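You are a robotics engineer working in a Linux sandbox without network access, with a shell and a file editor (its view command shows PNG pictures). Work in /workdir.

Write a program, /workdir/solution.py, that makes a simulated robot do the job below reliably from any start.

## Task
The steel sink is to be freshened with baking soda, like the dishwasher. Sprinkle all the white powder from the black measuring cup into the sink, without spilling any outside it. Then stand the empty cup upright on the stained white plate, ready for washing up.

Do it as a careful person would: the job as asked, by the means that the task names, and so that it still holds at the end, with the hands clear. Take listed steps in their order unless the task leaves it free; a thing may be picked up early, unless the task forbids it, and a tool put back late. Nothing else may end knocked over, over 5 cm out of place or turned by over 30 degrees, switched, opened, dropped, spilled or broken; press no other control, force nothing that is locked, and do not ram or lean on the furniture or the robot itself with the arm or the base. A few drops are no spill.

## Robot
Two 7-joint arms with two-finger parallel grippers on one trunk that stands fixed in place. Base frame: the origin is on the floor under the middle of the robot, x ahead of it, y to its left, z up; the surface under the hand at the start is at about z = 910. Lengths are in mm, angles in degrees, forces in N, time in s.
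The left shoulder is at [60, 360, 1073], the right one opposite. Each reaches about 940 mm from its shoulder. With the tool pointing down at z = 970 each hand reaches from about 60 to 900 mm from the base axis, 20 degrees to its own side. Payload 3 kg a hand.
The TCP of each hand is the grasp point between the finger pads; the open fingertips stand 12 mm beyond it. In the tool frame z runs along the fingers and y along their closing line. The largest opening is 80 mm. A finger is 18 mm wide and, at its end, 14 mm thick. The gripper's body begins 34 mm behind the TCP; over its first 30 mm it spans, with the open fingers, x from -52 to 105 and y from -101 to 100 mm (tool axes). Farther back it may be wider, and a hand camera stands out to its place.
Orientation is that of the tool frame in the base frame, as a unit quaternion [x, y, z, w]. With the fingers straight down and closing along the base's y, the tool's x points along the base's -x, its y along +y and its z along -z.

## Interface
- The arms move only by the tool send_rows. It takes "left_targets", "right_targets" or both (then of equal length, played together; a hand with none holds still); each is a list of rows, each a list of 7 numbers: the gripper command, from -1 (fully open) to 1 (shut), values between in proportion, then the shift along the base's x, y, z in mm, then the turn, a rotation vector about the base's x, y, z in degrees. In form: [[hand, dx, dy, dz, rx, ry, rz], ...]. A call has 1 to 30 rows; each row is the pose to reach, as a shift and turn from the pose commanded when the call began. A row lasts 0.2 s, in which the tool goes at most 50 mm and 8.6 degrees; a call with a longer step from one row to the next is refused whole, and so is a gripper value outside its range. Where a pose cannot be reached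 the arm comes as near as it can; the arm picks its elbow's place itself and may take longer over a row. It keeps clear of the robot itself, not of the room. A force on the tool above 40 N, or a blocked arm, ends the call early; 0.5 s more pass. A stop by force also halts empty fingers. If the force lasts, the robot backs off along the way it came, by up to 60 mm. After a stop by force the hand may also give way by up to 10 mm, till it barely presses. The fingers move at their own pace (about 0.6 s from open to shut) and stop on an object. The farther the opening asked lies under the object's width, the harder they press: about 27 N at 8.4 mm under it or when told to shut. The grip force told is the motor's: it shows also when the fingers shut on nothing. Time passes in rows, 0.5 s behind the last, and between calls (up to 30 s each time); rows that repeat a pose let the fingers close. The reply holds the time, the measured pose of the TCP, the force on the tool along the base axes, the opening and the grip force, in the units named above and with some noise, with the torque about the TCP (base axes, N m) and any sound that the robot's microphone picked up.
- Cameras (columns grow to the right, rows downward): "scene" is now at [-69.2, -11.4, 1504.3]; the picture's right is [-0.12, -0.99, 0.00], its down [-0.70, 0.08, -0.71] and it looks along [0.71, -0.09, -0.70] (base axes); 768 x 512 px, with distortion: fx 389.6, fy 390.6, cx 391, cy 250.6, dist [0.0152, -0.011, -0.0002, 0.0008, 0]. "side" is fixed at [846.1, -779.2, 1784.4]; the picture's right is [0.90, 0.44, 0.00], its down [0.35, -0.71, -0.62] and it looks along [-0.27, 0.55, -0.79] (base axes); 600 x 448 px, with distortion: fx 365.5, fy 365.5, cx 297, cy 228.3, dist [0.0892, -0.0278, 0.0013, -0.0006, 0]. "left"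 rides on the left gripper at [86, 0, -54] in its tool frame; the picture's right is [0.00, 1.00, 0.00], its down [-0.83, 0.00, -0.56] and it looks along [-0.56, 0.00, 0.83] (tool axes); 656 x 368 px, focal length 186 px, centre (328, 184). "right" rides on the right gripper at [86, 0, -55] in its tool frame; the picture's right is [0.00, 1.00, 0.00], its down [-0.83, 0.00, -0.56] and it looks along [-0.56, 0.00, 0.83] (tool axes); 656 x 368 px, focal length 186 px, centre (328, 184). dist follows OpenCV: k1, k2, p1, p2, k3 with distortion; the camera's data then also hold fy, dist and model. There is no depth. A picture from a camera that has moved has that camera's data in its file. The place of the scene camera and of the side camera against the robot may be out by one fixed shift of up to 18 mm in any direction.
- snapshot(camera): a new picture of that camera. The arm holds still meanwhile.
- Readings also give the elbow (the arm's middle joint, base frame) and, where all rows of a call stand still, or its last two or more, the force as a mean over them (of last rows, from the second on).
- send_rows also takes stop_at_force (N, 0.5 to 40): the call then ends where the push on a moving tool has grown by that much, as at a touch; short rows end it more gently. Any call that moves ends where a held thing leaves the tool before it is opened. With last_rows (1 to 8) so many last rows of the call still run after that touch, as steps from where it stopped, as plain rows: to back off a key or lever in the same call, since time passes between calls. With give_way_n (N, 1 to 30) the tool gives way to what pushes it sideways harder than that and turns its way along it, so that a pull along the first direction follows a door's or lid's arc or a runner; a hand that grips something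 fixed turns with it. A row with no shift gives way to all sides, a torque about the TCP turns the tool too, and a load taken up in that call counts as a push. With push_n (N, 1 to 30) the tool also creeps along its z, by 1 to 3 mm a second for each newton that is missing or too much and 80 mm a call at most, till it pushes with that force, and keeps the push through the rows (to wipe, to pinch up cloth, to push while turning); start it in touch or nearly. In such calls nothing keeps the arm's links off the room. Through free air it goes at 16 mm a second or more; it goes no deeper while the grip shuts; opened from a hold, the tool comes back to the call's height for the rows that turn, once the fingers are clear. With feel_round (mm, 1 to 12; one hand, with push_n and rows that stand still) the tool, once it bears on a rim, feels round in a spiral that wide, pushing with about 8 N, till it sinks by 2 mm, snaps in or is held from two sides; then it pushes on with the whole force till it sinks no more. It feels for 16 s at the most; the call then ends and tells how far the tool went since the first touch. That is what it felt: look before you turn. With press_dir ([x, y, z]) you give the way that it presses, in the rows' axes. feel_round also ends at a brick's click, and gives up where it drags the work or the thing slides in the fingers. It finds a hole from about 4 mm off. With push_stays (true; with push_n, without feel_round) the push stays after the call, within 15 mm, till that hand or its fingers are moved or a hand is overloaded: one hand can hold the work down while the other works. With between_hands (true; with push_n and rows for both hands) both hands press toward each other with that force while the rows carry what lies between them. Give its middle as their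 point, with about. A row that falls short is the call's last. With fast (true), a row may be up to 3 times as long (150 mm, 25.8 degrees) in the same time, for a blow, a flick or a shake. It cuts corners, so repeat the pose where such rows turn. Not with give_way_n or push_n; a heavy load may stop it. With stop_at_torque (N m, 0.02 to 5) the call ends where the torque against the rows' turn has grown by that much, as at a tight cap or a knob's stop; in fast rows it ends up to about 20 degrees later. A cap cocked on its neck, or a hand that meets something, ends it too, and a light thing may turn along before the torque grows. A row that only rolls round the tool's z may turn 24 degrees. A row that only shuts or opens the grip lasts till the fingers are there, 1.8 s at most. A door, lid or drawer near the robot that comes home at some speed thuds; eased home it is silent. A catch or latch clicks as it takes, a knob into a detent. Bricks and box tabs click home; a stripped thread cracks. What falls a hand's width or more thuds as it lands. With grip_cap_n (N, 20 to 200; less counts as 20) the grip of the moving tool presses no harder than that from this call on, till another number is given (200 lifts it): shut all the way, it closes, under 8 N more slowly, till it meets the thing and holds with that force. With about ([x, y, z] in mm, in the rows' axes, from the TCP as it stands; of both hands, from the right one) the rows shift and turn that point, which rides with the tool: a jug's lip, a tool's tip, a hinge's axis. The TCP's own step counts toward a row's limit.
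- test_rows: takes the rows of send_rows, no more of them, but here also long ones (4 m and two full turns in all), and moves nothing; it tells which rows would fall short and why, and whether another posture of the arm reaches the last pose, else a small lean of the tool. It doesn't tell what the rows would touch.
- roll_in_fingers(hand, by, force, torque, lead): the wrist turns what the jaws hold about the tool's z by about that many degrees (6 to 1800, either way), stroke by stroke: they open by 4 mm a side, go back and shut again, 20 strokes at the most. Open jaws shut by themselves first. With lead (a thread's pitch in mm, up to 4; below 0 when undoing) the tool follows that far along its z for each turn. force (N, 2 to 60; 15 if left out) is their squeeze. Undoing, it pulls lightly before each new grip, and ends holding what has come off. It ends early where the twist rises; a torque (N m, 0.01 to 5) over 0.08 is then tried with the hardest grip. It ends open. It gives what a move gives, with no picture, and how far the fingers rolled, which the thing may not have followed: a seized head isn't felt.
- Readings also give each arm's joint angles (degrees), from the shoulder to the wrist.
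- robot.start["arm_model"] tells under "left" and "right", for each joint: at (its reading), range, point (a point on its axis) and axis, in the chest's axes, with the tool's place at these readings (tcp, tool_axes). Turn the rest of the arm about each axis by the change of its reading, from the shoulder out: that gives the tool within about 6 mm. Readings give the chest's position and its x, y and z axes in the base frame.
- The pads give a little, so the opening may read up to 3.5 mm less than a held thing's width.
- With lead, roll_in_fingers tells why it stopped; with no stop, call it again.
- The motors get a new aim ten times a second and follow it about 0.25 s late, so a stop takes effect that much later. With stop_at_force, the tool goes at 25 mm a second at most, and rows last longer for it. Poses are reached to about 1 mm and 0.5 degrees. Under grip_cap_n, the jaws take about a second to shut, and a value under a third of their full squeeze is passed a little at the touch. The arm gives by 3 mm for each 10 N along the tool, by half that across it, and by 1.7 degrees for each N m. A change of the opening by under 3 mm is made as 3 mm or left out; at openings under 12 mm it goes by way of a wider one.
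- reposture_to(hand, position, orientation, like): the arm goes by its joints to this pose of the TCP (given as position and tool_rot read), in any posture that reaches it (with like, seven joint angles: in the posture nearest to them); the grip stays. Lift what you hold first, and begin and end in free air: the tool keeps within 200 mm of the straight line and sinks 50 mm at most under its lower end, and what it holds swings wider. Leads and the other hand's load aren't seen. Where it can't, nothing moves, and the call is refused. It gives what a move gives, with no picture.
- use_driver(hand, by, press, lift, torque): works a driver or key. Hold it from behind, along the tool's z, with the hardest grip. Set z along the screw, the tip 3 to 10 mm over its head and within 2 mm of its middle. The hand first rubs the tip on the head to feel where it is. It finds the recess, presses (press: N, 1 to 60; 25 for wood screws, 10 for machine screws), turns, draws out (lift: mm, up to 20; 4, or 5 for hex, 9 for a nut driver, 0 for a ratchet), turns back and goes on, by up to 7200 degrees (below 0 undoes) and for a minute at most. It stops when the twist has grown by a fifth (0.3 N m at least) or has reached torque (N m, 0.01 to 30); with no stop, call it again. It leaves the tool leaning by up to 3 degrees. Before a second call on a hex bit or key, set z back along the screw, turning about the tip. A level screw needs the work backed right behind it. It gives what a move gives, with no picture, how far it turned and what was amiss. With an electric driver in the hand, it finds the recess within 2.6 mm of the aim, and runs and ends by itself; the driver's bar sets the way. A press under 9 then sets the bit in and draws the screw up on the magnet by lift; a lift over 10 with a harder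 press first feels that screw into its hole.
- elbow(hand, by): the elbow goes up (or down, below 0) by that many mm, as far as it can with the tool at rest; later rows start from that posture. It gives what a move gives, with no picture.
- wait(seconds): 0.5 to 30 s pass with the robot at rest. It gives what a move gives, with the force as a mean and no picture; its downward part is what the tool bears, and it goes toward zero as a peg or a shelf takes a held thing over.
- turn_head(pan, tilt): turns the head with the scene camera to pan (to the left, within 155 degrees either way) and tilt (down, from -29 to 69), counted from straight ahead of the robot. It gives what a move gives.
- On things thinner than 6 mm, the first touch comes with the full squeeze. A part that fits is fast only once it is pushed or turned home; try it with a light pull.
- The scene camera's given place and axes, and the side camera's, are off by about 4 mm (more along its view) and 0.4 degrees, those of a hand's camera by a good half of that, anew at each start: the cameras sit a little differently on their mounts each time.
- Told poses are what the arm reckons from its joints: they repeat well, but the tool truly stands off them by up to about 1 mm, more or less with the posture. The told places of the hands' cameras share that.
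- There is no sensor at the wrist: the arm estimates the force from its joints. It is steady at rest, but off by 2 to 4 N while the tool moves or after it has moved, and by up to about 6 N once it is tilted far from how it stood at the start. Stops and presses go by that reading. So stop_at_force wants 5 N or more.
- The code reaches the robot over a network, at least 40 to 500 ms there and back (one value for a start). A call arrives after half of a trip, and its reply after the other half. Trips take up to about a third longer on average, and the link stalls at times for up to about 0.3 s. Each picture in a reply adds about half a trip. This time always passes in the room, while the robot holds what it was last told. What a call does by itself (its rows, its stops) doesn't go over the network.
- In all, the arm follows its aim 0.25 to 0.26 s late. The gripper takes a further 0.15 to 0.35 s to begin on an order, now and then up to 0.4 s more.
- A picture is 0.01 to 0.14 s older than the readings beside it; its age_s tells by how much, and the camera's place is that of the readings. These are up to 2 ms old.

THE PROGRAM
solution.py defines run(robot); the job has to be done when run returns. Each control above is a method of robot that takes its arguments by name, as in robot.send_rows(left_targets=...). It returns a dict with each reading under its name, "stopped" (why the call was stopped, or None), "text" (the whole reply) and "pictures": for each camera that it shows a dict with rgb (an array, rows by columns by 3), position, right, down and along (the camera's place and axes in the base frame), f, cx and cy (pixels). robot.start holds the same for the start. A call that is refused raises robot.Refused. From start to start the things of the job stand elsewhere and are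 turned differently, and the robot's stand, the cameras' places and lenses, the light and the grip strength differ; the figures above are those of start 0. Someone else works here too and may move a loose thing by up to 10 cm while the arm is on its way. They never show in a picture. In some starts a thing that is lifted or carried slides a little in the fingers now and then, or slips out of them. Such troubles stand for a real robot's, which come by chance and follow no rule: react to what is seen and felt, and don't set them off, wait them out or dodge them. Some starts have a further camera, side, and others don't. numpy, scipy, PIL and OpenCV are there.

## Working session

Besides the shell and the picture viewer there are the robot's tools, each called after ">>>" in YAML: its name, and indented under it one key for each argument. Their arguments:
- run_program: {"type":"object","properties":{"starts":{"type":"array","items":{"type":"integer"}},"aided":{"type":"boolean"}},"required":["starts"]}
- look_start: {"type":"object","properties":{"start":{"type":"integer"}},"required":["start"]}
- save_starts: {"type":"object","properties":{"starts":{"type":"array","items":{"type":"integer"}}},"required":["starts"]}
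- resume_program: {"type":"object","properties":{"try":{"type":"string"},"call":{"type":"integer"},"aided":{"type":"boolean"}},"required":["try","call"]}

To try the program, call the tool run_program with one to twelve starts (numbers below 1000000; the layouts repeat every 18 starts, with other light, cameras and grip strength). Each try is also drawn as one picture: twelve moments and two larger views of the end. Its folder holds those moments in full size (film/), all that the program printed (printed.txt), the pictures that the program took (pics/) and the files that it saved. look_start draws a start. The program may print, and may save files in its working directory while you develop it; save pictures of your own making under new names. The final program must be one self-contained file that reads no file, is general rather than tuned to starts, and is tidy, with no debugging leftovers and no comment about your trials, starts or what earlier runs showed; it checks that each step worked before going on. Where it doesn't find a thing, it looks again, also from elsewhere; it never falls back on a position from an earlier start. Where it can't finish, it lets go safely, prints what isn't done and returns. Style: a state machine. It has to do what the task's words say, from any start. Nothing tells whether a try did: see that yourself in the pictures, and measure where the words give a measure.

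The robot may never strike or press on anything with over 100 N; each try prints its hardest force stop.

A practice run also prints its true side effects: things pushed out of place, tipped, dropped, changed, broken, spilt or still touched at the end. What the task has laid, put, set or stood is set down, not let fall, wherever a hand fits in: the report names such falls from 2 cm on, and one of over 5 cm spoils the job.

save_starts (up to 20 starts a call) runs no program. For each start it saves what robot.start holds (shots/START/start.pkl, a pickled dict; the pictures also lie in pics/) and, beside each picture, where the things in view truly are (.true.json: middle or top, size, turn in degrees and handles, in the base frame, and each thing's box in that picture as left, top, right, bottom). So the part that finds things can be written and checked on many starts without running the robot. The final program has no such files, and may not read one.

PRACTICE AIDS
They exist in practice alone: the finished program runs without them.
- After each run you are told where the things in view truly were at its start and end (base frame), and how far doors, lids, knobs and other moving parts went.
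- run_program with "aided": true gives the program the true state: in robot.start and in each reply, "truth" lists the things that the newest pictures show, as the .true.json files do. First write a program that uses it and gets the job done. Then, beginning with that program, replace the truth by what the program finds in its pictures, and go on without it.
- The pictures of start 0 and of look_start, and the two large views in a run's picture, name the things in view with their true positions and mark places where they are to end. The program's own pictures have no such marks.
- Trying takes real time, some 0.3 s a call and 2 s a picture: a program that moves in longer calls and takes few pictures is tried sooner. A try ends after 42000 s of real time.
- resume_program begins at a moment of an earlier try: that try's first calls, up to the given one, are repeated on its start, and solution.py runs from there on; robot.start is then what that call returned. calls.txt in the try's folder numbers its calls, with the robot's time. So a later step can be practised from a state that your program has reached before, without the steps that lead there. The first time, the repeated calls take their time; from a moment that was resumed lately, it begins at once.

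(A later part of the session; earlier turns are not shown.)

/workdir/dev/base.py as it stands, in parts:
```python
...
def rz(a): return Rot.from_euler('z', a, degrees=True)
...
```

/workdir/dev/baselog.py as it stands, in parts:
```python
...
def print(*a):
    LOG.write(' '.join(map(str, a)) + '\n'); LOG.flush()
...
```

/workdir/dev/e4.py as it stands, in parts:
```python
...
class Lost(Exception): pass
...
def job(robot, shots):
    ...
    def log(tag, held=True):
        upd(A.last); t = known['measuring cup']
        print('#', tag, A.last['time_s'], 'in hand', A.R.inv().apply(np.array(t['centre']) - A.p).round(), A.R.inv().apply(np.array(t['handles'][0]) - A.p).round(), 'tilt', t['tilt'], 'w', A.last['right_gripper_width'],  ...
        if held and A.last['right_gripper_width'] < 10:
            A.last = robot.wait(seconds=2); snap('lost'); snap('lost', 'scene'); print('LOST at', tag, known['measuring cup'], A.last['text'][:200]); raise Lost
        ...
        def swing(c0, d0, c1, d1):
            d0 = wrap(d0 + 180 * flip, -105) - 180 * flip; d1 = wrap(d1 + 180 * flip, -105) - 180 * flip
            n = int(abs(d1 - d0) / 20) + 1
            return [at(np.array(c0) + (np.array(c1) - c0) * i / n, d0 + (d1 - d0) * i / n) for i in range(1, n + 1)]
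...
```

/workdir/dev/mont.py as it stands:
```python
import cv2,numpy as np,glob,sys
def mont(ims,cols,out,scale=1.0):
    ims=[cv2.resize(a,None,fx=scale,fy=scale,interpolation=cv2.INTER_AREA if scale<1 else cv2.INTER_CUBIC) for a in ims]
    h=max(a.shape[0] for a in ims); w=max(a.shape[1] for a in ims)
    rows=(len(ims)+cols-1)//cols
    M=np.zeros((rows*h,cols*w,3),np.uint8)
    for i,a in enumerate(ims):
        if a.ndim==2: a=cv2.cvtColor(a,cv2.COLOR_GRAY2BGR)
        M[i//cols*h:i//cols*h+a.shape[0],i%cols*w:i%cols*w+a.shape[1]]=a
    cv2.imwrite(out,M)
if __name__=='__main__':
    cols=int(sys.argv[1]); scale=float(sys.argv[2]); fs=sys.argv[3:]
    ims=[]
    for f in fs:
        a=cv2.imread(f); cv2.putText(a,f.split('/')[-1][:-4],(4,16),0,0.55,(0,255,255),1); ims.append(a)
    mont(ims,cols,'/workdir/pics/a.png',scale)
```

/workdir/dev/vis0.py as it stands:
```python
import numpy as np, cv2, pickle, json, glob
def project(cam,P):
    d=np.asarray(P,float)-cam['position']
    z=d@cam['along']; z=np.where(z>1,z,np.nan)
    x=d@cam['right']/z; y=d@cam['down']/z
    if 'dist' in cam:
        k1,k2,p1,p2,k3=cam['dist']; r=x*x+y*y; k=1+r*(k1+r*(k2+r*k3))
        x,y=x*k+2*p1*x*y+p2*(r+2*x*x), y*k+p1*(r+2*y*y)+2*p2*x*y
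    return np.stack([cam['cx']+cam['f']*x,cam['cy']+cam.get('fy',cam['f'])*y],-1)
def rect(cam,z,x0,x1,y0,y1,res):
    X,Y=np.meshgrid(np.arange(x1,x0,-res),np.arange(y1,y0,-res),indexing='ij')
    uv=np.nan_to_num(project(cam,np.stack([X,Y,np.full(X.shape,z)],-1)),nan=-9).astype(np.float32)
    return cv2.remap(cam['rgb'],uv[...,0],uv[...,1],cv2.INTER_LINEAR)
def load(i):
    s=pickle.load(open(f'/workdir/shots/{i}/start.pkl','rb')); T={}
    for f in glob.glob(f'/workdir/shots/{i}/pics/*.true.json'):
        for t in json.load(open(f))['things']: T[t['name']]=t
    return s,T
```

>>> run_program:
  starts: [2,3,4,5,7,8,9,10]
  aided: true

```text
start 2: the program ran to its end; ended at 69 s after 55 calls; force stops 0; side effects: none; picture: runs/005_start2/film.png
truly, at the start (base frame, mm): measuring cup middle [590.0, -166.0, 938.0], turned -123.0 degrees; sink bowl middle [647.0, 235.0, 752.0], turned -90.0 degrees; used side plate middle [556.0, -410.0, 920.0], turned 102.0 degrees; tap spout middle [802.0, 235.0, 1182.0], turned to 0.0 degrees (shut 0.0, open 60.0); tap lever middle [880.0, 175.0, 982.0], turned to 0.0 degrees (shut 0.0, open 40.0)
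truly, at the end (base frame, mm): measuring cup middle [551.0, -380.0, 944.0], turned 100.0 degrees; sink bowl middle [647.0, 235.0, 752.0], turned -90.0 degrees; used side plate middle [556.0, -410.0, 920.0], turned 102.0 degrees; measuring jug middle [800.0, -365.0, 982.0], turned -90.0 degrees; top drawer middle [577.0, -494.0, 787.0], slid to 0.0 (shut 0.0, open 475.0); dish brush middle [750.0, -600.0, 930.0], turned -90.0 degrees; used tumbler middle [630.0, -700.0, 956.0], turned -90.0 degrees; dishwasher plug middle [938.0, -470.0, 1130.0], turned -90.0 degrees; used fork middle [450.0, -700.0, 921.0], turned 0.0 degrees; dishwasher cord middle [880.0, -590.0, 944.0]
truly, parts that move: tap spout turns from 0 (shut) to 60 (open) degrees: 0 at the start, 0 to 0 on the way, 0 at the end; tap lever turns from 0 (shut) to 40 (open) degrees: 0 at the start, 0 to 0 on the way, 0 at the end; top drawer slides from 0 (shut) to 475 (open) mm: 0 at the start, 0 to 0 on the way, 0 at the end; second drawer slides from 0 (shut) to 475 (open) mm: 0 at the start, 0 to 0 on the way, 0 at the end

start 3: the program ran to its end; ended at 62 s after 43 calls; force stops 0; side effects: none; picture: runs/005_start3/film.png
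truly, at the start (base frame, mm): measuring cup middle [545.0, -62.0, 938.0], turned -66.0 degrees; sink bowl middle [647.0, 285.0, 752.0], turned -90.0 degrees; used side plate middle [559.0, -408.0, 920.0], turned 122.0 degrees; tap spout middle [802.0, 285.0, 1182.0], turned to 0.0 degrees (shut 0.0, open 60.0); tap lever middle [880.0, 225.0, 982.0], turned to 0.0 degrees (shut 0.0, open 40.0); measuring jug middle [800.0, -315.0, 982.0], turned -90.0 degrees; dishwasher plug middle [938.0, -420.0, 1130.0], turned -90.0 degrees
truly, at the end (base frame, mm): measuring cup middle [555.0, -379.0, 944.0], turned 100.0 degrees; sink bowl middle [647.0, 285.0, 752.0], turned -90.0 degrees; used side plate middle [559.0, -408.0, 920.0], turned 122.0 degrees; measuring jug middle [800.0, -315.0, 982.0], turned -90.0 degrees; top drawer middle [577.0, -444.0, 787.0], slid to 0.0 (shut 0.0, open 475.0); used tumbler middle [630.0, -650.0, 956.0], turned -90.0 degrees; dish brush middle [750.0, -550.0, 930.0], turned -90.0 degrees; used fork middle [450.0, -650.0, 921.0], turned 0.0 degrees; dishwasher plug middle [938.0, -420.0, 1130.0], turned -90.0 degrees; dishwasher cord middle [880.0, -540.0, 944.0]
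truly, parts that move: tap spout turns from 0 (shut) to 60 (open) degrees: 0 at the start, 0 to 0 on the way, 0 at the end; tap lever turns from 0 (shut) to 40 (open) degrees: 0 at the start, 0 to 0 on the way, 0 at the end; top drawer slides from 0 (shut) to 475 (open) mm: 0 at the start, 0 to 0 on the way, 0 at the end; second drawer slides from 0 (shut) to 475 (open) mm: 0 at the start, 0 to 0 on the way, 0 at the end

start 4: the program ran to its end; ended at 63 s after 42 calls; force stops 0; side effects: none; picture: runs/005_start4/film.png
truly, at the start (base frame, mm): measuring cup middle [568.0, -219.0, 938.0], turned -10.0 degrees; sink bowl middle [696.0, 285.0, 752.0], turned -90.0 degrees; used side plate middle [651.0, -495.0, 920.0], turned -179.0 degrees; tap spout middle [852.0, 285.0, 1182.0], turned to 0.0 degrees (shut 0.0, open 60.0); measuring jug middle [850.0, -315.0, 982.0], turned -90.0 degrees; dishwasher plug middle [988.0, -420.0, 1130.0], turned -90.0 degrees; used tumbler middle [680.0, -650.0, 956.0], turned -90.0 degrees; used fork middle [500.0, -650.0, 921.0], turned 0.0 degrees; dish brush middle [800.0, -550.0, 930.0], turned -90.0 degrees
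truly, at the end (base frame, mm): measuring cup middle [631.0, -470.0, 944.0], turned 129.0 degrees; sink bowl middle [696.0, 285.0, 752.0], turned -90.0 degrees; used side plate middle [651.0, -495.0, 920.0], turned -179.0 degrees; used tumbler middle [680.0, -650.0, 956.0], turned -90.0 degrees; dish brush middle [800.0, -550.0, 930.0], turned -90.0 degrees; used fork middle [500.0, -650.0, 921.0], turned 0.0 degrees; measuring jug middle [850.0, -315.0, 982.0], turned -90.0 degrees; top drawer middle [627.0, -444.0, 787.0], slid to 0.0 (shut 0.0, open 475.0); dishwasher plug middle [988.0, -420.0, 1130.0], turned -90.0 degrees; dishwasher cord middle [930.0, -540.0, 944.0]; water valve middle [937.0, -670.0, 1121.0], turned to 0.0 degrees (shut 0.0, open 90.0)
truly, parts that move: tap spout turns from 0 (shut) to 60 (open) degrees: 0 at the start, 0 to 0 on the way, 0 at the end; top drawer slides from 0 (shut) to 475 (open) mm: 0 at the start, 0 to 0 on the way, 0 at the end; second drawer slides from 0 (shut) to 475 (open) mm: 0 at the start, 0 to 0 on the way, 0 at the end; tap lever turns from 0 (shut) to 40 (open) degrees: 0 at the start, 0 to 0 on the way, 0 at the end; water valve turns from 0 (shut) to 90 (open) degrees: 0 at the start, 0 to 0 on the way, 0 at the end

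start 5: the program ran to its end; ended at 20 s after 14 calls; force stops 0; side effects: none; picture: runs/005_start5/film.png
truly, at the start (base frame, mm): measuring cup middle [785.0, -97.0, 938.0], turned 171.0 degrees; sink bowl middle [747.0, 285.0, 752.0], turned -90.0 degrees; used side plate middle [638.0, -467.0, 920.0], turned 8.0 degrees; measuring jug middle [900.0, -315.0, 982.0], turned -90.0 degrees
truly, at the end (base frame, mm): measuring cup middle [783.0, -97.0, 938.0], turned 171.0 degrees; sink bowl middle [747.0, 285.0, 752.0], turned -90.0 degrees; used side plate middle [638.0, -467.0, 920.0], turned 8.0 degrees; measuring jug middle [900.0, -315.0, 982.0], turned -90.0 degrees; tap lever middle [980.0, 225.0, 982.0], turned to 0.0 degrees (shut 0.0, open 40.0); top drawer middle [676.0, -444.0, 787.0], slid to 0.0 (shut 0.0, open 475.0); dishwasher plug middle [1038.0, -420.0, 1130.0], turned -90.0 degrees; tap spout middle [902.0, 285.0, 1182.0], turned to 0.0 degrees (shut 0.0, open 60.0)
truly, parts that move: top drawer slides from 0 (shut) to 475 (open) mm: 0 at the start, 0 to 0 on the way, 0 at the end; tap lever turns from 0 (shut) to 40 (open) degrees: 0 at the start, 0 to 0 on the way, 0 at the end; tap spout turns from 0 (shut) to 60 (open) degrees: 0 at the start, 0 to 0 on the way, 0 at the end

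start 7: the program ran to its end; ended at 70 s after 42 calls; force stops 0; side effects: none; picture: runs/005_start7/film.png
truly, at the start (base frame, mm): measuring cup middle [771.0, -121.0, 938.0], turned 175.0 degrees; sink bowl middle [746.0, 285.0, 752.0], turned -90.0 degrees; used side plate middle [575.0, -390.0, 920.0], turned 66.0 degrees; tap spout middle [902.0, 285.0, 1182.0], turned to 0.0 degrees (shut 0.0, open 60.0)
truly, at the end (base frame, mm): measuring cup middle [556.0, -368.0, 944.0], turned 129.0 degrees; sink bowl middle [746.0, 285.0, 752.0], turned -90.0 degrees; used side plate middle [575.0, -390.0, 920.0], turned 66.0 degrees; used fork middle [550.0, -650.0, 921.0], turned 0.0 degrees; top drawer middle [677.0, -444.0, 787.0], slid to 0.0 (shut 0.0, open 475.0); measuring jug middle [900.0, -315.0, 982.0], turned -90.0 degrees; used tumbler middle [730.0, -650.0, 956.0], turned -90.0 degrees; dish brush middle [850.0, -550.0, 930.0], turned -90.0 degrees
truly, parts that move: tap spout turns from 0 (shut) to 60 (open) degrees: 0 at the start, 0 to 0 on the way, 0 at the end; top drawer slides from 0 (shut) to 475 (open) mm: 0 at the start, 0 to 0 on the way, 0 at the end; tap lever turns from 0 (shut) to 40 (open) degrees: 0 at the start, 0 to 0 on the way, 0 at the end; second drawer slides from 0 (shut) to 475 (open) mm: 0 at the start, 0 to 0 on the way, 0 at the end

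start 8: the program ran to its end; ended at 26 s after 19 calls; force stops 0; side effects: none; picture: runs/005_start8/film.png
truly, at the start (base frame, mm): measuring cup middle [633.0, -40.0, 938.0], turned 35.0 degrees; sink bowl middle [697.0, 285.0, 752.0], turned -90.0 degrees; used side plate middle [563.0, -448.0, 920.0], turned 63.0 degrees; tap spout middle [852.0, 285.0, 1182.0], turned to 0.0 degrees (shut 0.0, open 60.0); measuring jug middle [850.0, -315.0, 982.0], turned -90.0 degrees
truly, at the end (base frame, mm): measuring cup middle [567.0, -8.0, 938.0], turned 151.0 degrees; sink bowl middle [697.0, 285.0, 752.0], turned -90.0 degrees; used side plate middle [563.0, -448.0, 920.0], turned 63.0 degrees; tap lever middle [930.0, 225.0, 982.0], turned to 0.0 degrees (shut 0.0, open 40.0); tap spout middle [852.0, 285.0, 1182.0], turned to 0.0 degrees (shut 0.0, open 60.0)
truly, parts that move: tap spout turns from 0 (shut) to 60 (open) degrees: 0 at the start, 0 to 0 on the way, 0 at the end; tap lever turns from 0 (shut) to 40 (open) degrees: 0 at the start, 0 to 0 on the way, 0 at the end

start 9: the program ran to its end; ended at 20 s after 15 calls; force stops 0; side effects: none; picture: runs/005_start9/film.png
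truly, at the start (base frame, mm): measuring cup middle [754.0, -22.0, 938.0], turned 73.0 degrees; sink bowl middle [697.0, 335.0, 752.0], turned -90.0 degrees; used side plate middle [523.0, -331.0, 920.0], turned -45.0 degrees; tap spout middle [852.0, 335.0, 1182.0], turned to 0.0 degrees (shut 0.0, open 60.0); tap lever middle [930.0, 275.0, 982.0], turned to 0.0 degrees (shut 0.0, open 40.0); measuring jug middle [850.0, -265.0, 982.0], turned -90.0 degrees
truly, at the end (base frame, mm): measuring cup middle [588.0, -11.0, 938.0], turned 136.0 degrees; sink bowl middle [697.0, 335.0, 752.0], turned -90.0 degrees; used side plate middle [523.0, -331.0, 920.0], turned -45.0 degrees; measuring jug middle [850.0, -265.0, 982.0], turned -90.0 degrees; top drawer middle [626.0, -394.0, 787.0], slid to 0.0 (shut 0.0, open 475.0)
truly, parts that move: tap spout turns from 0 (shut) to 60 (open) degrees: 0 at the start, 0 to 0 on the way, 0 at the end; tap lever turns from 0 (shut) to 40 (open) degrees: 0 at the start, 0 to 0 on the way, 0 at the end; top drawer slides from 0 (shut) to 475 (open) mm: 0 at the start, 0 to 0 on the way, 0 at the end

start 10: the program ran to its end; ended at 49 s after 42 calls; force stops 0; side effects: none; picture: runs/005_start10/film.png
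truly, at the start (base frame, mm): measuring cup middle [567.0, -96.0, 938.0], turned 145.0 degrees; sink bowl middle [647.0, 235.0, 752.0], turned -90.0 degrees; used side plate middle [583.0, -451.0, 920.0], turned -95.0 degrees; tap spout middle [802.0, 235.0, 1182.0], turned to 0.0 degrees (shut 0.0, open 60.0); measuring jug middle [800.0, -365.0, 982.0], turned -90.0 degrees
truly, at the end (base frame, mm): measuring cup middle [564.0, -428.0, 944.0], turned 130.0 degrees; sink bowl middle [647.0, 235.0, 752.0], turned -90.0 degrees; used side plate middle [583.0, -451.0, 920.0], turned -95.0 degrees; measuring jug middle [800.0, -365.0, 982.0], turned -90.0 degrees; top drawer middle [577.0, -494.0, 787.0], slid to 0.0 (shut 0.0, open 475.0); used tumbler middle [630.0, -700.0, 956.0], turned -90.0 degrees; dish brush middle [750.0, -600.0, 930.0], turned -90.0 degrees; used fork middle [450.0, -700.0, 921.0], turned 0.0 degrees; dishwasher plug middle [938.0, -470.0, 1130.0], turned -90.0 degrees; dishwasher cord middle [880.0, -590.0, 944.0]
truly, parts that move: tap spout turns from 0 (shut) to 60 (open) degrees: 0 at the start, 0 to 0 on the way, 0 at the end; tap lever turns from 0 (shut) to 40 (open) degrees: 0 at the start, 0 to 0 on the way, 0 at the end; top drawer slides from 0 (shut) to 475 (open) mm: 0 at the start, 0 to 0 on the way, 0 at the end; second drawer slides from 0 (shut) to 475 (open) mm: 0 at the start, 0 to 0 on the way, 0 at the end
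```

```bash
cd /workdir; cat > dev/sum4.py <<'EOF'
import sys,re,glob
for d in sorted(glob.glob(f'/workdir/runs/{sys.argv[1]}_*')):
    print('==',d.split('/')[-1]); prev=None; out=[]
    for l in open(d+'/log.txt'):
        if l.startswith('#'):
            m=re.match(r'# (.*?) ([\d.]+) in hand \[(.*?)\] \[(.*?)\] tilt (\d+) w ([\d.]+) ([\d.]+)',l)
            v=[int(float(x)) for x in (m[3]+' '+m[4]).split()]
            if prev is None or max(abs(a-b) for a,b in zip(v,prev))>1: out.append(f'{m[1]}@{m[2]}:{v[0]},{v[2]}/{v[3]},{v[5]} t{m[5]} w{m[6]} F{m[7]}'); prev=v
        elif l.startswith(('LOST at','MOVED')): out.append(l.strip()[:150])
        elif l.startswith('plan'): out.append('plan '+' '.join(l.split()[-3:]))
        elif l.startswith('stopped') and 'asked' not in l: out.append(l.strip()[16:70])
    print(' | '.join(out))
EOF
python3 dev/sum4.py 005; grep -E '^(at|elbow)' runs/005_start7/log.txt | cut -c1-130 | sed -n 5,16p
```

```text
== 005_start10
plan 145.0 0 20 | shut@12.9:17,29/-18,-9 t0 w23.2 F19.7
== 005_start2
plan -123.0 1 0 | shut@11.0:-26,21/20,-3 t0 w22.7 F27.9 | carry@15.1:-24,23/19,-4 t5 w22.6 F28.6 | down@16.5:-27,22/19,-3 t0 w22.4 F28.7 | plan -170.0 0 20 | shut@30.4:17,28/-18,-10 t0 w23.2 F27.8 | pour2@42.9:15,29/-19,-9 t71 w23.0 F28.4 | pour3@46.5:17,30/-18,-8 t105 w23.0 F27.9 | back@56.4:16,28/-19,-10 t1 w22.8 F28.3
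== 005_start3
plan -66.0 0 20 | shut@11.5:17,28/-18,-10 t0 w23.2 F25.1 | entry@24.7:14,29/-17,-13 t5 w23.2 F24.9 | pour2@33.8:12,29/-18,-13 t76 w23.2 F25.0 | touch@58.2:16,28/-18,-11 t0 w23.0 F25.0
== 005_start4
plan -10.0 0 20 | shut@11.4:17,28/-18,-11 t0 w23.2 F23.7 | entry@22.1:14,29/-16,-13 t6 w23.2 F24.3 | touch@58.0:16,29/-16,-12 t5 w23.2 F24.3 | open@60.6:12,35/-23,-4 t0 w52.0 F0.0
== 005_start5
plan 171.0 0 20 | shut@14.8:17,29/-18,-9 t0 w23.1 F23.6 | in row 3 (right hand): the held thing left the tool; t | lift@16.4:4,57/-30,19 t0 w0.0 F18.5 | LOST at lift {'name': 'measuring cup', 'centre': [783.0, -97.0, 938.0], 'size': [140.0, 81.0, 55.0], 'yaw': 171.0, 'tilt': 0, 'foot_top_z': [910.0, 96
== 005_start7
plan 175.0 0 20 | shut@17.8:17,28/-18,-10 t0 w23.1 F42.6
== 005_start8
plan 35.0 0 20 | shut@11.8:17,28/-18,-11 t0 w23.2 F27.1 | lift@13.8:3,48/-26,4 t8 w22.1 F27.4 | in row 3 (right hand): the held thing left the tool; t | pour0@22.4:12,58/-22,20 t0 w0.0 F21.2 | LOST at pour0 {'name': 'measuring cup', 'centre': [567.0, -8.0, 938.0], 'size': [140.0, 81.0, 55.0], 'yaw': 151.0, 'tilt': 0, 'foot_top_z': [910.0, 96
== 005_start9
plan 73.0 0 -15 | shut@11.7:31,13/-20,2 t0 w23.4 F34.0 | in row 16 (right hand): the held thing left the tool;  | carry@17.0:45,40/-6,29 t0 w0.0 F25.8 | LOST at carry {'name': 'measuring cup', 'centre': [588.0, -11.0, 938.0], 'size': [140.0, 81.0, 55.0], 'yaw': 136.0, 'tilt': 0, 'foot_top_z': [910.0, 9
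at 20.1 [ 746.2 -118.7  989.8] err 1.0 0.3 [10.8, 28.1, 11.1, 97.3, -22.0, 38.6, -140.2] [274.0, -303.2, 1313.2] [0.9, -0.7, -5.2]
at 22.8 [599. -27. 988.] err 1.3 0.6 [24.2, 15.2, 10.6, 115.0, -29.3, 41.2, -104.8] [201.1, -280.0, 1357.0] [0.9, -1.5, -4.4] 23.1
elbow 24.6 [201.1, -280.0, 1357.0] [24.2, 15.2, 10.6, 115.0, -29.2, 41.2, -105.0] None
at 26.9 [596.2 127.6 988.9] err 0.5 0.3 [36.4, 32.2, 11.7, 88.1, -29.9, 55.6, -98.2] [241.1, -206.1, 1296.9] [2.5, -1.6, -3.5] 23.
at 30.5 [ 594.8  172.1 1034.8] err 0.7 0.3 [29.4, 48.1, 21.7, 54.4, -1.1, 82.6, -100.1] [294.1, -193.3, 1226.9] [0.8, -1.6, -2.5] 
at 34.4 [ 634.8  199.2 1073.2] err 1.0 0.4 [16.7, 50.2, 32.3, 59.5, 26.6, 66.2, -87.7] [322.0, -234.9, 1221.9] [0.3, -2.5, -0.5] 2
elbow 36.5 [309.8, -217.0, 1227.1] [24.9, 47.7, 17.2, 58.6, 38.9, 69.4, -91.8] None
at 39.4 [ 654.9  176.3 1103.7] err 0.8 0.2 [7.2, 43.5, 34.5, 79.2, 75.9, 56.3, -117.0] [319.0, -280.1, 1254.9] [1.2, -3.4, 1.0] 23
elbow 41.5 [307.9, -262.9, 1261.6] [14.4, 40.9, 23.3, 78.9, 82.7, 60.9, -117.7] None
at 44.2 [ 659.3  146.9 1125.3] err 0.5 0.2 [2.9, 49.9, 35.1, 82.5, 104.9, 79.5, -137.6] [342.9, -297.9, 1225.0] [1.5, -4.9, 2.4] 2
at 51.8 [596.9 127.8 989.3] err 0.5 0.3 [55.6, 32.1, -12.1, 88.9, -15.2, 52.1, -105.8] [207.9, -175.0, 1298.0] [1.1, -1.8, -1.1] 2
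at 54.3 [ 598.9  -25.7 1003.3] err 1.0 0.2 [48.4, 14.2, -14.5, 114.5, -19.4, 41.6, -112.0] [178.1, -258.0, 1360.1] [2.3, -1.3, -3.
```

```bash
cd /workdir/dev; cat > m1.py <<'EOF'
from vis0 import *
from mont import mont
from base import rz
sh=pickle.load(open('../runs/002_start0/shots.pkl','rb'))
yaw=140;h=rz(yaw).apply([1,0,0]);c=np.array([660,-98,965])-29.5*h
ims=[]
for s in (sh[2],sh[3],sh[5]):
    cam=s['pictures']['right']; k=5
    im=cv2.resize(cv2.convertScaleAbs(cam['rgb'][...,::-1],alpha=1.3),None,fx=k,fy=k,interpolation=cv2.INTER_CUBIC)
    a=np.radians(np.arange(0,360,10))
    P=[np.c_[40.5*np.cos(a),40.5*np.sin(a),0*a],np.c_[34*np.cos(a),34*np.sin(a),0*a-55]]
    xs=np.arange(40,100,5.)
    for z in (0,-5): P+=[np.c_[xs,11+0*xs,z+0*xs],np.c_[xs,-11+0*xs,z+0*xs],np.array([[99.5,0,z]])]
    uv=project(cam,rz(yaw).apply(np.vstack(P))+c)
    for u,v in uv: cv2.circle(im,(int((u+.5)*k),int((v+.5)*k)),1,(0,0,255),-1)
    m=(uv.min(0)+uv.max(0))/2*k; ims.append(im[int(m[1]-280):int(m[1]+280),int(m[0]-430):int(m[0]+430)])
sh=pickle.load(open('../runs/005_start3/shots.pkl','rb'))
ims.append(cv2.resize(cv2.convertScaleAbs([s for s in sh if s['tag']=='shut'][0]['cam']['rgb'][:,100:556,::-1],alpha=1.6),None,fx=1.52,fy=1.52))
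mont(ims,2,'../pics/a.png',1)
EOF
python3 m1.py
```

```text
(no output)
```

View /workdir/pics/a.png

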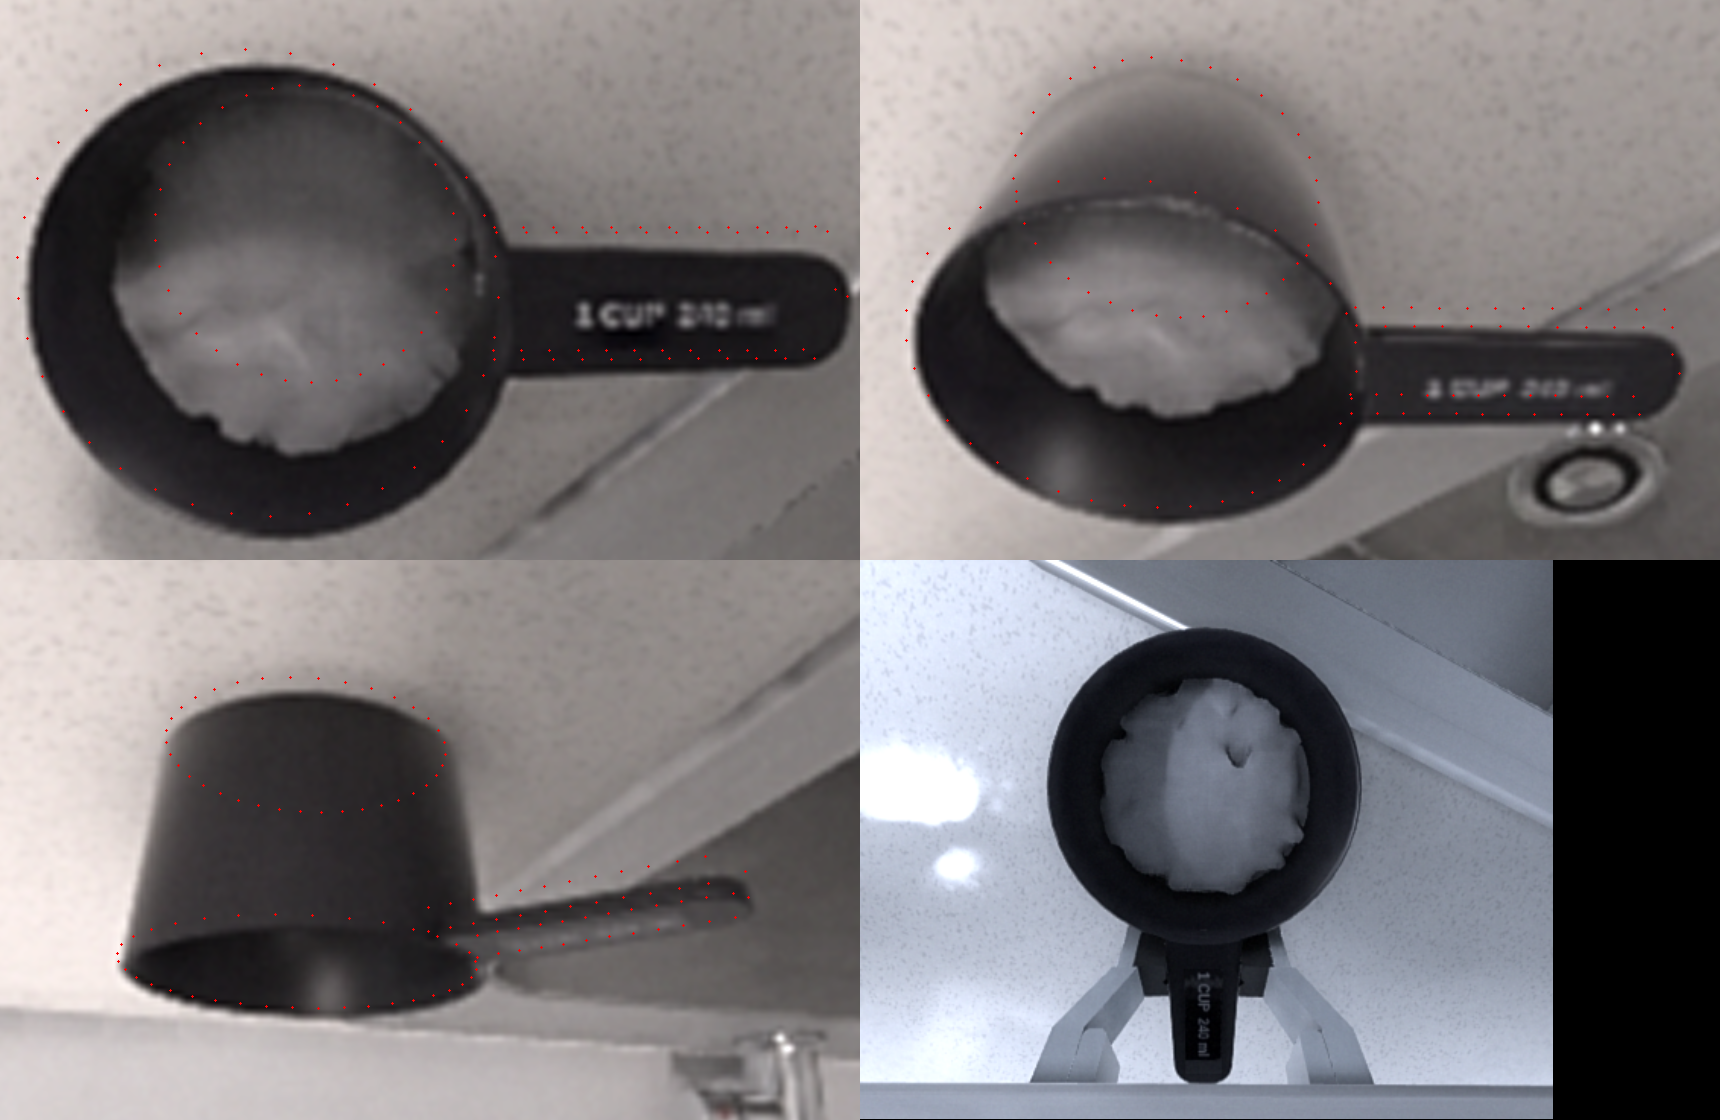

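```bash
cd /workdir/dev; cat > p_head.py <<'EOF'
"""Tip the powder from the measuring cup into the sink, then stand the cup on the plate.

Lengths are in mm and angles in degrees.  The right hand does the job, holding the cup by
its handle with the hand camera looking into it.
"""
import itertools
from collections import namedtuple

import cv2
import numpy as np
from scipy.spatial.transform import Rotation

# The things of the job.  The cup's frame lies in the middle of its rim, x along the handle.
COUNTER_Z = 910.0
CUP_RADIUS, CUP_FOOT_RADIUS, CUP_HEIGHT, HANDLE_END = 40.5, 34.0, 55.0, 99.5
PLATE_RADIUS, PLATE_HEIGHT, PLATE_FLOOR = 99.0, 20.0, 6.0
SINK_FRONT, SINK_BACK, SINK_SIDE = -226.0, 280.0, 268.0    # flange, from the bowl's middle
BOWL_HALF = (185.0, 230.0)
UP = np.array([0.0, 0.0, 1.0])


# ---------------------------------------------------------------------------- geometry

class Pose(namedtuple("Pose", "p r")):
    """A place and an orientation."""

    def __matmul__(self, other):
        return Pose(self.p + self.r.apply(other.p), self.r * other.r)

    def inverse(self):
        return Pose(-self.r.inv().apply(self.p), self.r.inv())

    def shifted(self, shift):
        return Pose(self.p + shift, self.r)

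    def apply(self, points):
        return self.p + self.r.apply(points)

    @property
    def heading(self):
        return bearing(self.r.apply([1, 0, 0]))

    @property
    def tilt(self):
        return float(np.degrees(np.arccos(np.clip(self.r.apply(UP)[2], -1, 1))))


def pose(x=0.0, y=0.0, z=0.0, heading=0.0, pitch=0.0):
    """Pitch raises the x axis."""
    return Pose(np.array([x, y, z], float), Rotation.from_euler("yz", [-pitch, heading], degrees=True))


def bearing(vector):
    return float(np.degrees(np.arctan2(vector[1], vector[0])))


def direction(angle):
    return np.array([np.cos(np.radians(angle)), np.sin(np.radians(angle)), 0.0])


def wrap(angle, lowest=-180.0):
    return (angle - lowest) % 360.0 + lowest


def gap(a, b):
    """Distance and angle between two poses."""
    return float(np.linalg.norm(a.p - b.p)), float(np.degrees((a.r * b.r.inv()).magnitude()))


def level_distance(a, b):
    return float(np.linalg.norm((a - b)[:2]))

EOF
cat > p_vision.py <<'EOF'

# ------------------------------------------------------------------------------ vision

Outline = namedtuple("Outline", "points normals contrast signed")


def ring(radius, angles):
    normals = np.array([direction(a) for a in angles])
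    return radius * normals, normals


def edge(start, end, normal, count):
    return np.linspace(start, end, count), np.tile(np.array(normal, float), (count, 1))


def outline(parts, contrast, signed=True):
    """Edge points with outward normals; a signed outline is darker inside than outside."""
    return Outline(*(np.vstack(column) for column in zip(*parts)), contrast, signed)


RIM_EDGE = ring(CUP_RADIUS, range(24, 337, 8))
HANDLE_EDGES = [edge((47, s * 11.4, -2), (92, s * 10.0, -2), (0, s, 0), 12) for s in (-1, 1)]
HANDLE_EDGES.append(edge((HANDLE_END, -3, -2), (HANDLE_END, 3, -2), (1, 0, 0), 5))
RIM = outline([RIM_EDGE], 1.0)
CUP = outline([RIM_EDGE] + HANDLE_EDGES, 1.0)
PLATE = outline([ring(PLATE_RADIUS, range(0, 360, 5))], 0.08, signed=False)
SINK = outline([edge((SINK_FRONT, -240, 0), (SINK_FRONT, 240, 0), (-1, 0, 0), 40),
                edge((-200, -SINK_SIDE, 0), (250, -SINK_SIDE, 0), (0, -1, 0), 40),
                edge((-200, SINK_SIDE, 0), (250, SINK_SIDE, 0), (0, 1, 0), 25)], 0.25)


class Picture:
    """A camera picture, in which outlines of known things are sought."""

    def __init__(self, camera):
        self.camera = camera
        self.rgb = cv2.GaussianBlur(np.asarray(camera["rgb"], np.float32), (0, 0), 0.7)
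        self.shade = np.log(self.rgb.mean(axis=2) + 12.0)

    def project(self, points):
        c = self.camera
        local = (points - np.asarray(c["position"])) @ np.array([c["right"], c["down"], c["along"]]).T
        depth = np.where(local[..., 2] > 5.0, local[..., 2], np.nan)
        x, y = local[..., 0] / depth, local[..., 1] / depth
        if c.get("dist") is not None:
            k1, k2, p1, p2, k3 = c["dist"]
            rr = np.where(x * x + y * y < 2.5, x * x + y * y, np.nan)
            radial = 1 + rr * (k1 + rr * (k2 + rr * k3))
            x, y = (x * radial + 2 * p1 * x * y + p2 * (rr + 2 * x * x),
                    y * radial + 2 * p2 * x * y + p1 * (rr + 2 * y * y))
        return c["cx"] - 0.5 + c["f"] * x, c["cy"] - 0.5 + c.get("fy", c["f"]) * y

    def sample(self, image, points):
        """The image at a grid of points in the room; NaN where they are out of view."""
        u, v = (np.nan_to_num(a, nan=-9.0).clip(-9, 9999).astype(np.float32) for a in self.project(points))
        return cv2.remap(image, u, v, cv2.INTER_LINEAR, borderValue=(np.nan,) * 4)

    def scores(self, shape, places, turns, probe):
        """How well the outline shows, from 0 to 1, at each of many poses."""
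        inner, outer = (
            self.sample(self.shade, (shape.points + side * shape.normals) @ turns.transpose(0, 2, 1) + places[:, None])
            for side in (-probe, probe))
        step = np.nan_to_num(np.tanh((outer - inner) / shape.contrast))
        return (np.maximum(step, -0.1) if shape.signed else np.abs(step)).mean(axis=1)

    def rank(self, shape, guess, ranges, probe):
        """Poses round a guess, best first.  Ranges give offsets along and about its axes."""
        axes = ("x", "y", "z", "roll", "pitch", "yaw")
        offsets = np.array(list(itertools.product(*(ranges.get(axis, [0.0]) for axis in axes))))
        places = guess.apply(offsets[:, :3])
        turns = guess.r * Rotation.from_euler("xyz", offsets[:, 3:], degrees=True)
        matrices = turns.as_matrix()
        scores = np.concatenate([self.scores(shape, places[i:i + 4000], matrices[i:i + 4000], probe)
                                 for i in range(0, len(places), 4000)])
        return ((float(scores[i]), Pose(places[i], turns[int(i)])) for i in np.argsort(-scores))

    def fit(self, shape, guess, steps, probe, rounds=5):
        """Score and pose of the best match near a guess, by ever finer steps."""
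        for n in range(rounds):
            ranges = {axis: np.arange(-2, 3) * step * 0.6 ** n for axis, step in steps.items()}
            score, guess = next(self.rank(shape, guess, ranges, max(probe, max(steps.values()) * 0.6 ** n)))
        return score, guess

    def peaks(self, shape, centre, reach, step, count):
        """The best matches on a level patch round a centre, well apart from each other."""
        ranges = {axis: np.arange(-half, half + 1, step) for axis, half in zip("xy", reach)}
        found = []
        for _, place in itertools.islice(self.rank(shape, pose(*centre), ranges, step), 600):
            if all(level_distance(place.p, other.p) > 3 * step for other in found):
                found.append(place)
                if len(found) == count:
                    break
        return found

    def pixel_size(self, point):
        return float(np.linalg.norm(point - self.camera["position"]) / self.camera["f"])


def find_sink(picture):
    """Score and pose of the middle of the bowl, at the counter's height."""
    fits = [picture.fit(SINK, guess, {"x": 6, "y": 6, "yaw": 1.5}, 4.0)
            for guess in picture.peaks(SINK, (700, 150, COUNTER_Z), (300, 500), 10, 3)]
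    return max(fits, key=lambda fit: fit[0])


def stained_share(picture, plate):
    """The share of a plate's floor that is clearly redder than the rest of it."""
    spots = np.array([ring(radius, range(0, 360, 6))[0] for radius in range(10, 76, 5)]) - 10 * UP
    colours = picture.sample(picture.rgb, spots + plate.p).reshape(-1, 3)
    colours = colours[np.isfinite(colours).all(axis=1)]
    if len(colours) < 200:
        return 0.0
    redness = np.log((colours[:, 0] + 12) / (colours[:, 1] + 12))
    return float(np.mean(redness > np.percentile(redness, 25) + 0.09))


def find_plate(picture, centre, reach):
    """Score and pose of the middle of the stained plate's rim."""
    fits = []
    for guess in picture.peaks(PLATE, (*centre[:2], COUNTER_Z + PLATE_HEIGHT), reach, 4, 12):
        score, plate = picture.fit(PLATE, guess, {"x": 2, "y": 2}, max(2.0, picture.pixel_size(guess.p)))
        fits.append((score * min(1.0, stained_share(picture, plate) / 0.05), plate))
    return max(fits, key=lambda fit: fit[0])


def find_cup(picture, centre, reach, floor=COUNTER_Z):
    """Score and pose of the cup standing on a level floor."""
    fits = []
    for rim in picture.peaks(RIM, (*centre[:2], floor + CUP_HEIGHT), reach, 4, 8):
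        probe = max(1.5, picture.pixel_size(rim.p))
        around = {"x": [-4, 0, 4], "y": [-4, 0, 4], "yaw": np.arange(0, 360, 4)}
        guess = next(picture.rank(CUP, rim, around, 4.0))[1]
        fits.append(picture.fit(CUP, guess, {"x": 2, "y": 2, "yaw": 2}, probe))
    return max(fits, key=lambda fit: fit[0])


def find_held_cup(picture, guess):
    """Score and pose of the cup in the fingers, between whose pads it may slide and swing."""
    around = {"x": np.arange(-30, 16, 3), "z": np.arange(-42, 13, 3), "pitch": np.arange(-35, 21, 5)}
    fits = [picture.fit(CUP, start, {"x": 1.2, "y": 1.2, "z": 1.5, "pitch": 2, "yaw": 1}, 1.0)
            for _, start in itertools.islice(picture.rank(CUP, guess, around, 3.0), 4)]
    return max(fits, key=lambda fit: fit[0])

EOF
cat > t1.py <<'EOF'
import sys,time,pickle,json,glob
exec(open('p_head.py').read()+open('p_vision.py').read())
from vis0 import load
cam=sys.argv[1]
for i in map(int,sys.argv[2:]):
    s,T=load(i)
    if cam not in s['pictures']: continue
    P=Picture(s['pictures'][cam]); t=time.time()
    a,S=find_sink(P); t1=time.time()
    b,L=find_plate(P,(620,-300),(300,500)); t2=time.time()
    c,C=find_cup(P,(620,-200),(300,400)); t3=time.time()
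    cup=T['measuring cup']; cc=np.array(cup['centre'])-29.5*direction(cup['yaw'])
    print(i,'sink %.2f'%a,(S.p-T['sink bowl']['centre'])[:2].round(),round(S.heading,1),'plate %.2f'%b,(L.p-T['used side plate']['centre'])[:2].round(),'%.2f'%stained_share(P,L),'cup %.2f'%c,(C.p-cc)[:2].round(),round(wrap(C.heading-cup['yaw'])),'t %.1f %.1f %.1f'%(t1-t,t2-t1,t3-t2))
EOF
python3 t1.py right $(seq 0 17); python3 t1.py scene $(seq 0 17)
```

```text
0 sink 0.48 [-1. 10.] 0.7 plate 0.76 [4. 0.] 0.19 cup 0.48 [1. 3.] -1 t 0.1 0.4 0.3
1 sink 0.40 [-2.  9.] 1.0 plate 0.78 [ 2. -2.] 0.19 cup 0.39 [4. 0.] 0 t 0.1 0.4 0.3
2 sink 0.52 [-2. 11.] 0.2 plate 0.74 [-4.  3.] 0.18 cup 0.62 [-3.  3.] 0 t 0.1 0.4 0.3
3 sink 0.44 [6. 6.] -0.2 plate 0.76 [ 1. -2.] 0.19 cup 0.56 [ 4. -1.] -1 t 0.1 0.4 0.3
4 sink 0.41 [5. 1.] -0.5 plate 0.78 [ 2. -1.] 0.18 cup 0.56 [ 2. -2.] 1 t 0.1 0.4 0.3
5 sink 0.44 [2. 7.] 0.2 plate 0.78 [1. 0.] 0.19 cup 0.55 [0. 1.] 0 t 0.1 0.4 0.3
6 sink 0.37 [1. 4.] 0.1 plate 0.74 [-1.  3.] 0.19 cup 0.38 [-9. -1.] -4 t 0.1 0.4 0.3
7 sink 0.70 [2. 3.] -0.2 plate 0.74 [-2.  1.] 0.18 cup 0.47 [-5.  0.] -1 t 0.1 0.4 0.3
8 sink 0.47 [-2. -3.] 0.9 plate 0.79 [ 0. -0.] 0.16 cup 0.60 [-1. -1.] 0 t 0.1 0.4 0.3
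9 sink 0.46 [-1.  6.] 0.4 plate 0.74 [ 1. -2.] 0.20 cup 0.47 [-1. -1.] -2 t 0.1 0.4 0.3
10 sink 0.41 [2. 7.] -0.1 plate 0.76 [2. 1.] 0.17 cup 0.55 [1. 2.] 0 t 0.1 0.4 0.3
11 sink 0.31 [39. 41.] 0.4 plate 0.57 [ 287. -313.] 0.09 cup 0.51 [-2.  1.] 0 t 0.1 0.4 0.3
12 sink 0.41 [-2. 10.] 0.4 plate 0.76 [-1. -1.] 0.20 cup 0.31 [   8. -434.] 118 t 0.1 0.4 0.3
13 sink 0.42 [1. 7.] -0.3 plate 0.69 [-3. -1.] 0.17 cup 0.51 [-0.  2.] -1 t 0.1 0.4 0.3
14 sink 0.37 [40.  6.] 0.0 plate 0.77 [-1. -4.] 0.20 cup 0.44 [-0. -0.] -1 t 0.1 0.4 0.3
15 sink 0.46 [ 3. -2.] -0.5 plate 0.79 [-2. -6.] 0.18 cup 0.72 [-1. -5.] 0 t 0.1 0.4 0.3
16 sink 0.31 [42.  7.] 0.5 plate 0.74 [2. 2.] 0.17 cup 0.63 [ 3. -0.] -1 t 0.1 0.4 0.3
17 sink 0.36 [-0.  6.] -0.3 plate 0.75 [-2. -1.] 0.17 cup 0.48 [-1.  0.] 1 t 0.1 0.4 0.3
0 sink 0.72 [-8.  6.] 0.2 plate 0.75 [-15.  19.] 0.17 cup 0.45 [-14.  13.] 0 t 0.1 0.5 0.3
1 sink 0.68 [-10.   0.] 0.6 plate 0.71 [ 310. -313.] 0.19 cup 0.46 [-9.  4.] 1 t 0.1 0.5 0.3
2 sink 0.68 [-4. -9.] 0.0 plate 0.71 [-9.  5.] 0.16 cup 0.48 [-12.  -2.] 0 t 0.1 0.5 0.3
3 sink 0.74 [-5.  4.] 0.4 plate 0.72 [-7. 12.] 0.16 cup 0.47 [-8.  7.] 1 t 0.1 0.5 0.3
4 sink 0.72 [ -9. -14.] 0.4 plate 0.84 [-7. -5.] 0.16 cup 0.52 [-8. -5.] 0 t 0.1 0.5 0.3
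5 sink 0.73 [ -2. -11.] 0.0 plate 0.71 [-3. -4.] 0.18 cup 0.40 [-7. -5.] -12 t 0.1 0.5 0.3
6 sink 0.72 [-11.  -3.] 0.2 plate 0.72 [-11.   9.] 0.16 cup 0.48 [-15.   6.] 0 t 0.1 0.5 0.3
7 sink 0.72 [-14.   1.] 0.4 plate 0.73 [-12.  11.] 0.16 cup 0.39 [-20.   8.] -13 t 0.1 0.5 0.3
8 sink 0.73 [-4.  3.] 0.5 plate 0.67 [0. 9.] 0.15 cup 0.49 [-4.  7.] -1 t 0.1 0.5 0.3
9 sink 0.68 [-20.  -4.] 0.1 plate 0.64 [-20.  10.] 0.17 cup 0.42 [-31.   5.] -1 t 0.1 0.5 0.3
10 sink 0.65 [ -5. -14.] 0.3 plate 0.69 [-5. -4.] 0.14 cup 0.44 [-9. -5.] 0 t 0.1 0.5 0.3
11 sink 0.60 [-12.  -5.] 0.3 plate 0.68 [ 272. -309.] 0.18 cup 0.40 [-21.   2.] 2 t 0.1 0.5 0.3
12 sink 0.72 [-11.   4.] 0.0 plate 0.74 [-15.  16.] 0.18 cup 0.45 [-17.   8.] 0 t 0.1 0.5 0.3
13 sink 0.75 [ -6. -16.] -0.5 plate 0.74 [-14.  -6.] 0.16 cup 0.44 [-12.  -8.] 0 t 0.1 0.5 0.3
14 sink 0.74 [-17.  -3.] 0.4 plate 0.75 [-19.   5.] 0.16 cup 0.46 [-24.   3.] 0 t 0.1 0.5 0.3
15 sink 0.76 [ -9. -10.] 0.3 plate 0.67 [-5. -7.] 0.15 cup 0.46 [-9. -5.] 1 t 0.1 0.5 0.3
16 sink 0.61 [ 5. 35.] -0.7 plate 0.68 [-1. -2.] 0.15 cup 0.56 [ 0. -4.] -1 t 0.1 0.5 0.3
17 sink 0.75 [-7.  5.] 0.6 plate 0.70 [-7. 12.] 0.16 cup 0.51 [-10.   8.] 1 t 0.1 0.5 0.3
```

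```bash
cd /workdir/dev; python3 -c "
import pickle,cv2
from mont import mont
ims=[]
for r,tags in (('4',['entry2','over plate','touch','end']),('7',['pour2','pour3','pour4','back']),('8',['hover','near','lift','lost'])):
    sh=pickle.load(open(f'../runs/005_start{r}/shots.pkl','rb'))
    for t in tags:
        a=[s for s in sh if s['tag']==t][0]['cam']['rgb'][...,::-1].copy(); cv2.putText(a,r+' '+t,(4,18),0,0.7,(0,255,255),2); ims.append(a)
mont(ims,4,'../pics/a.png',0.66)
"
```

```text
(no output)
```

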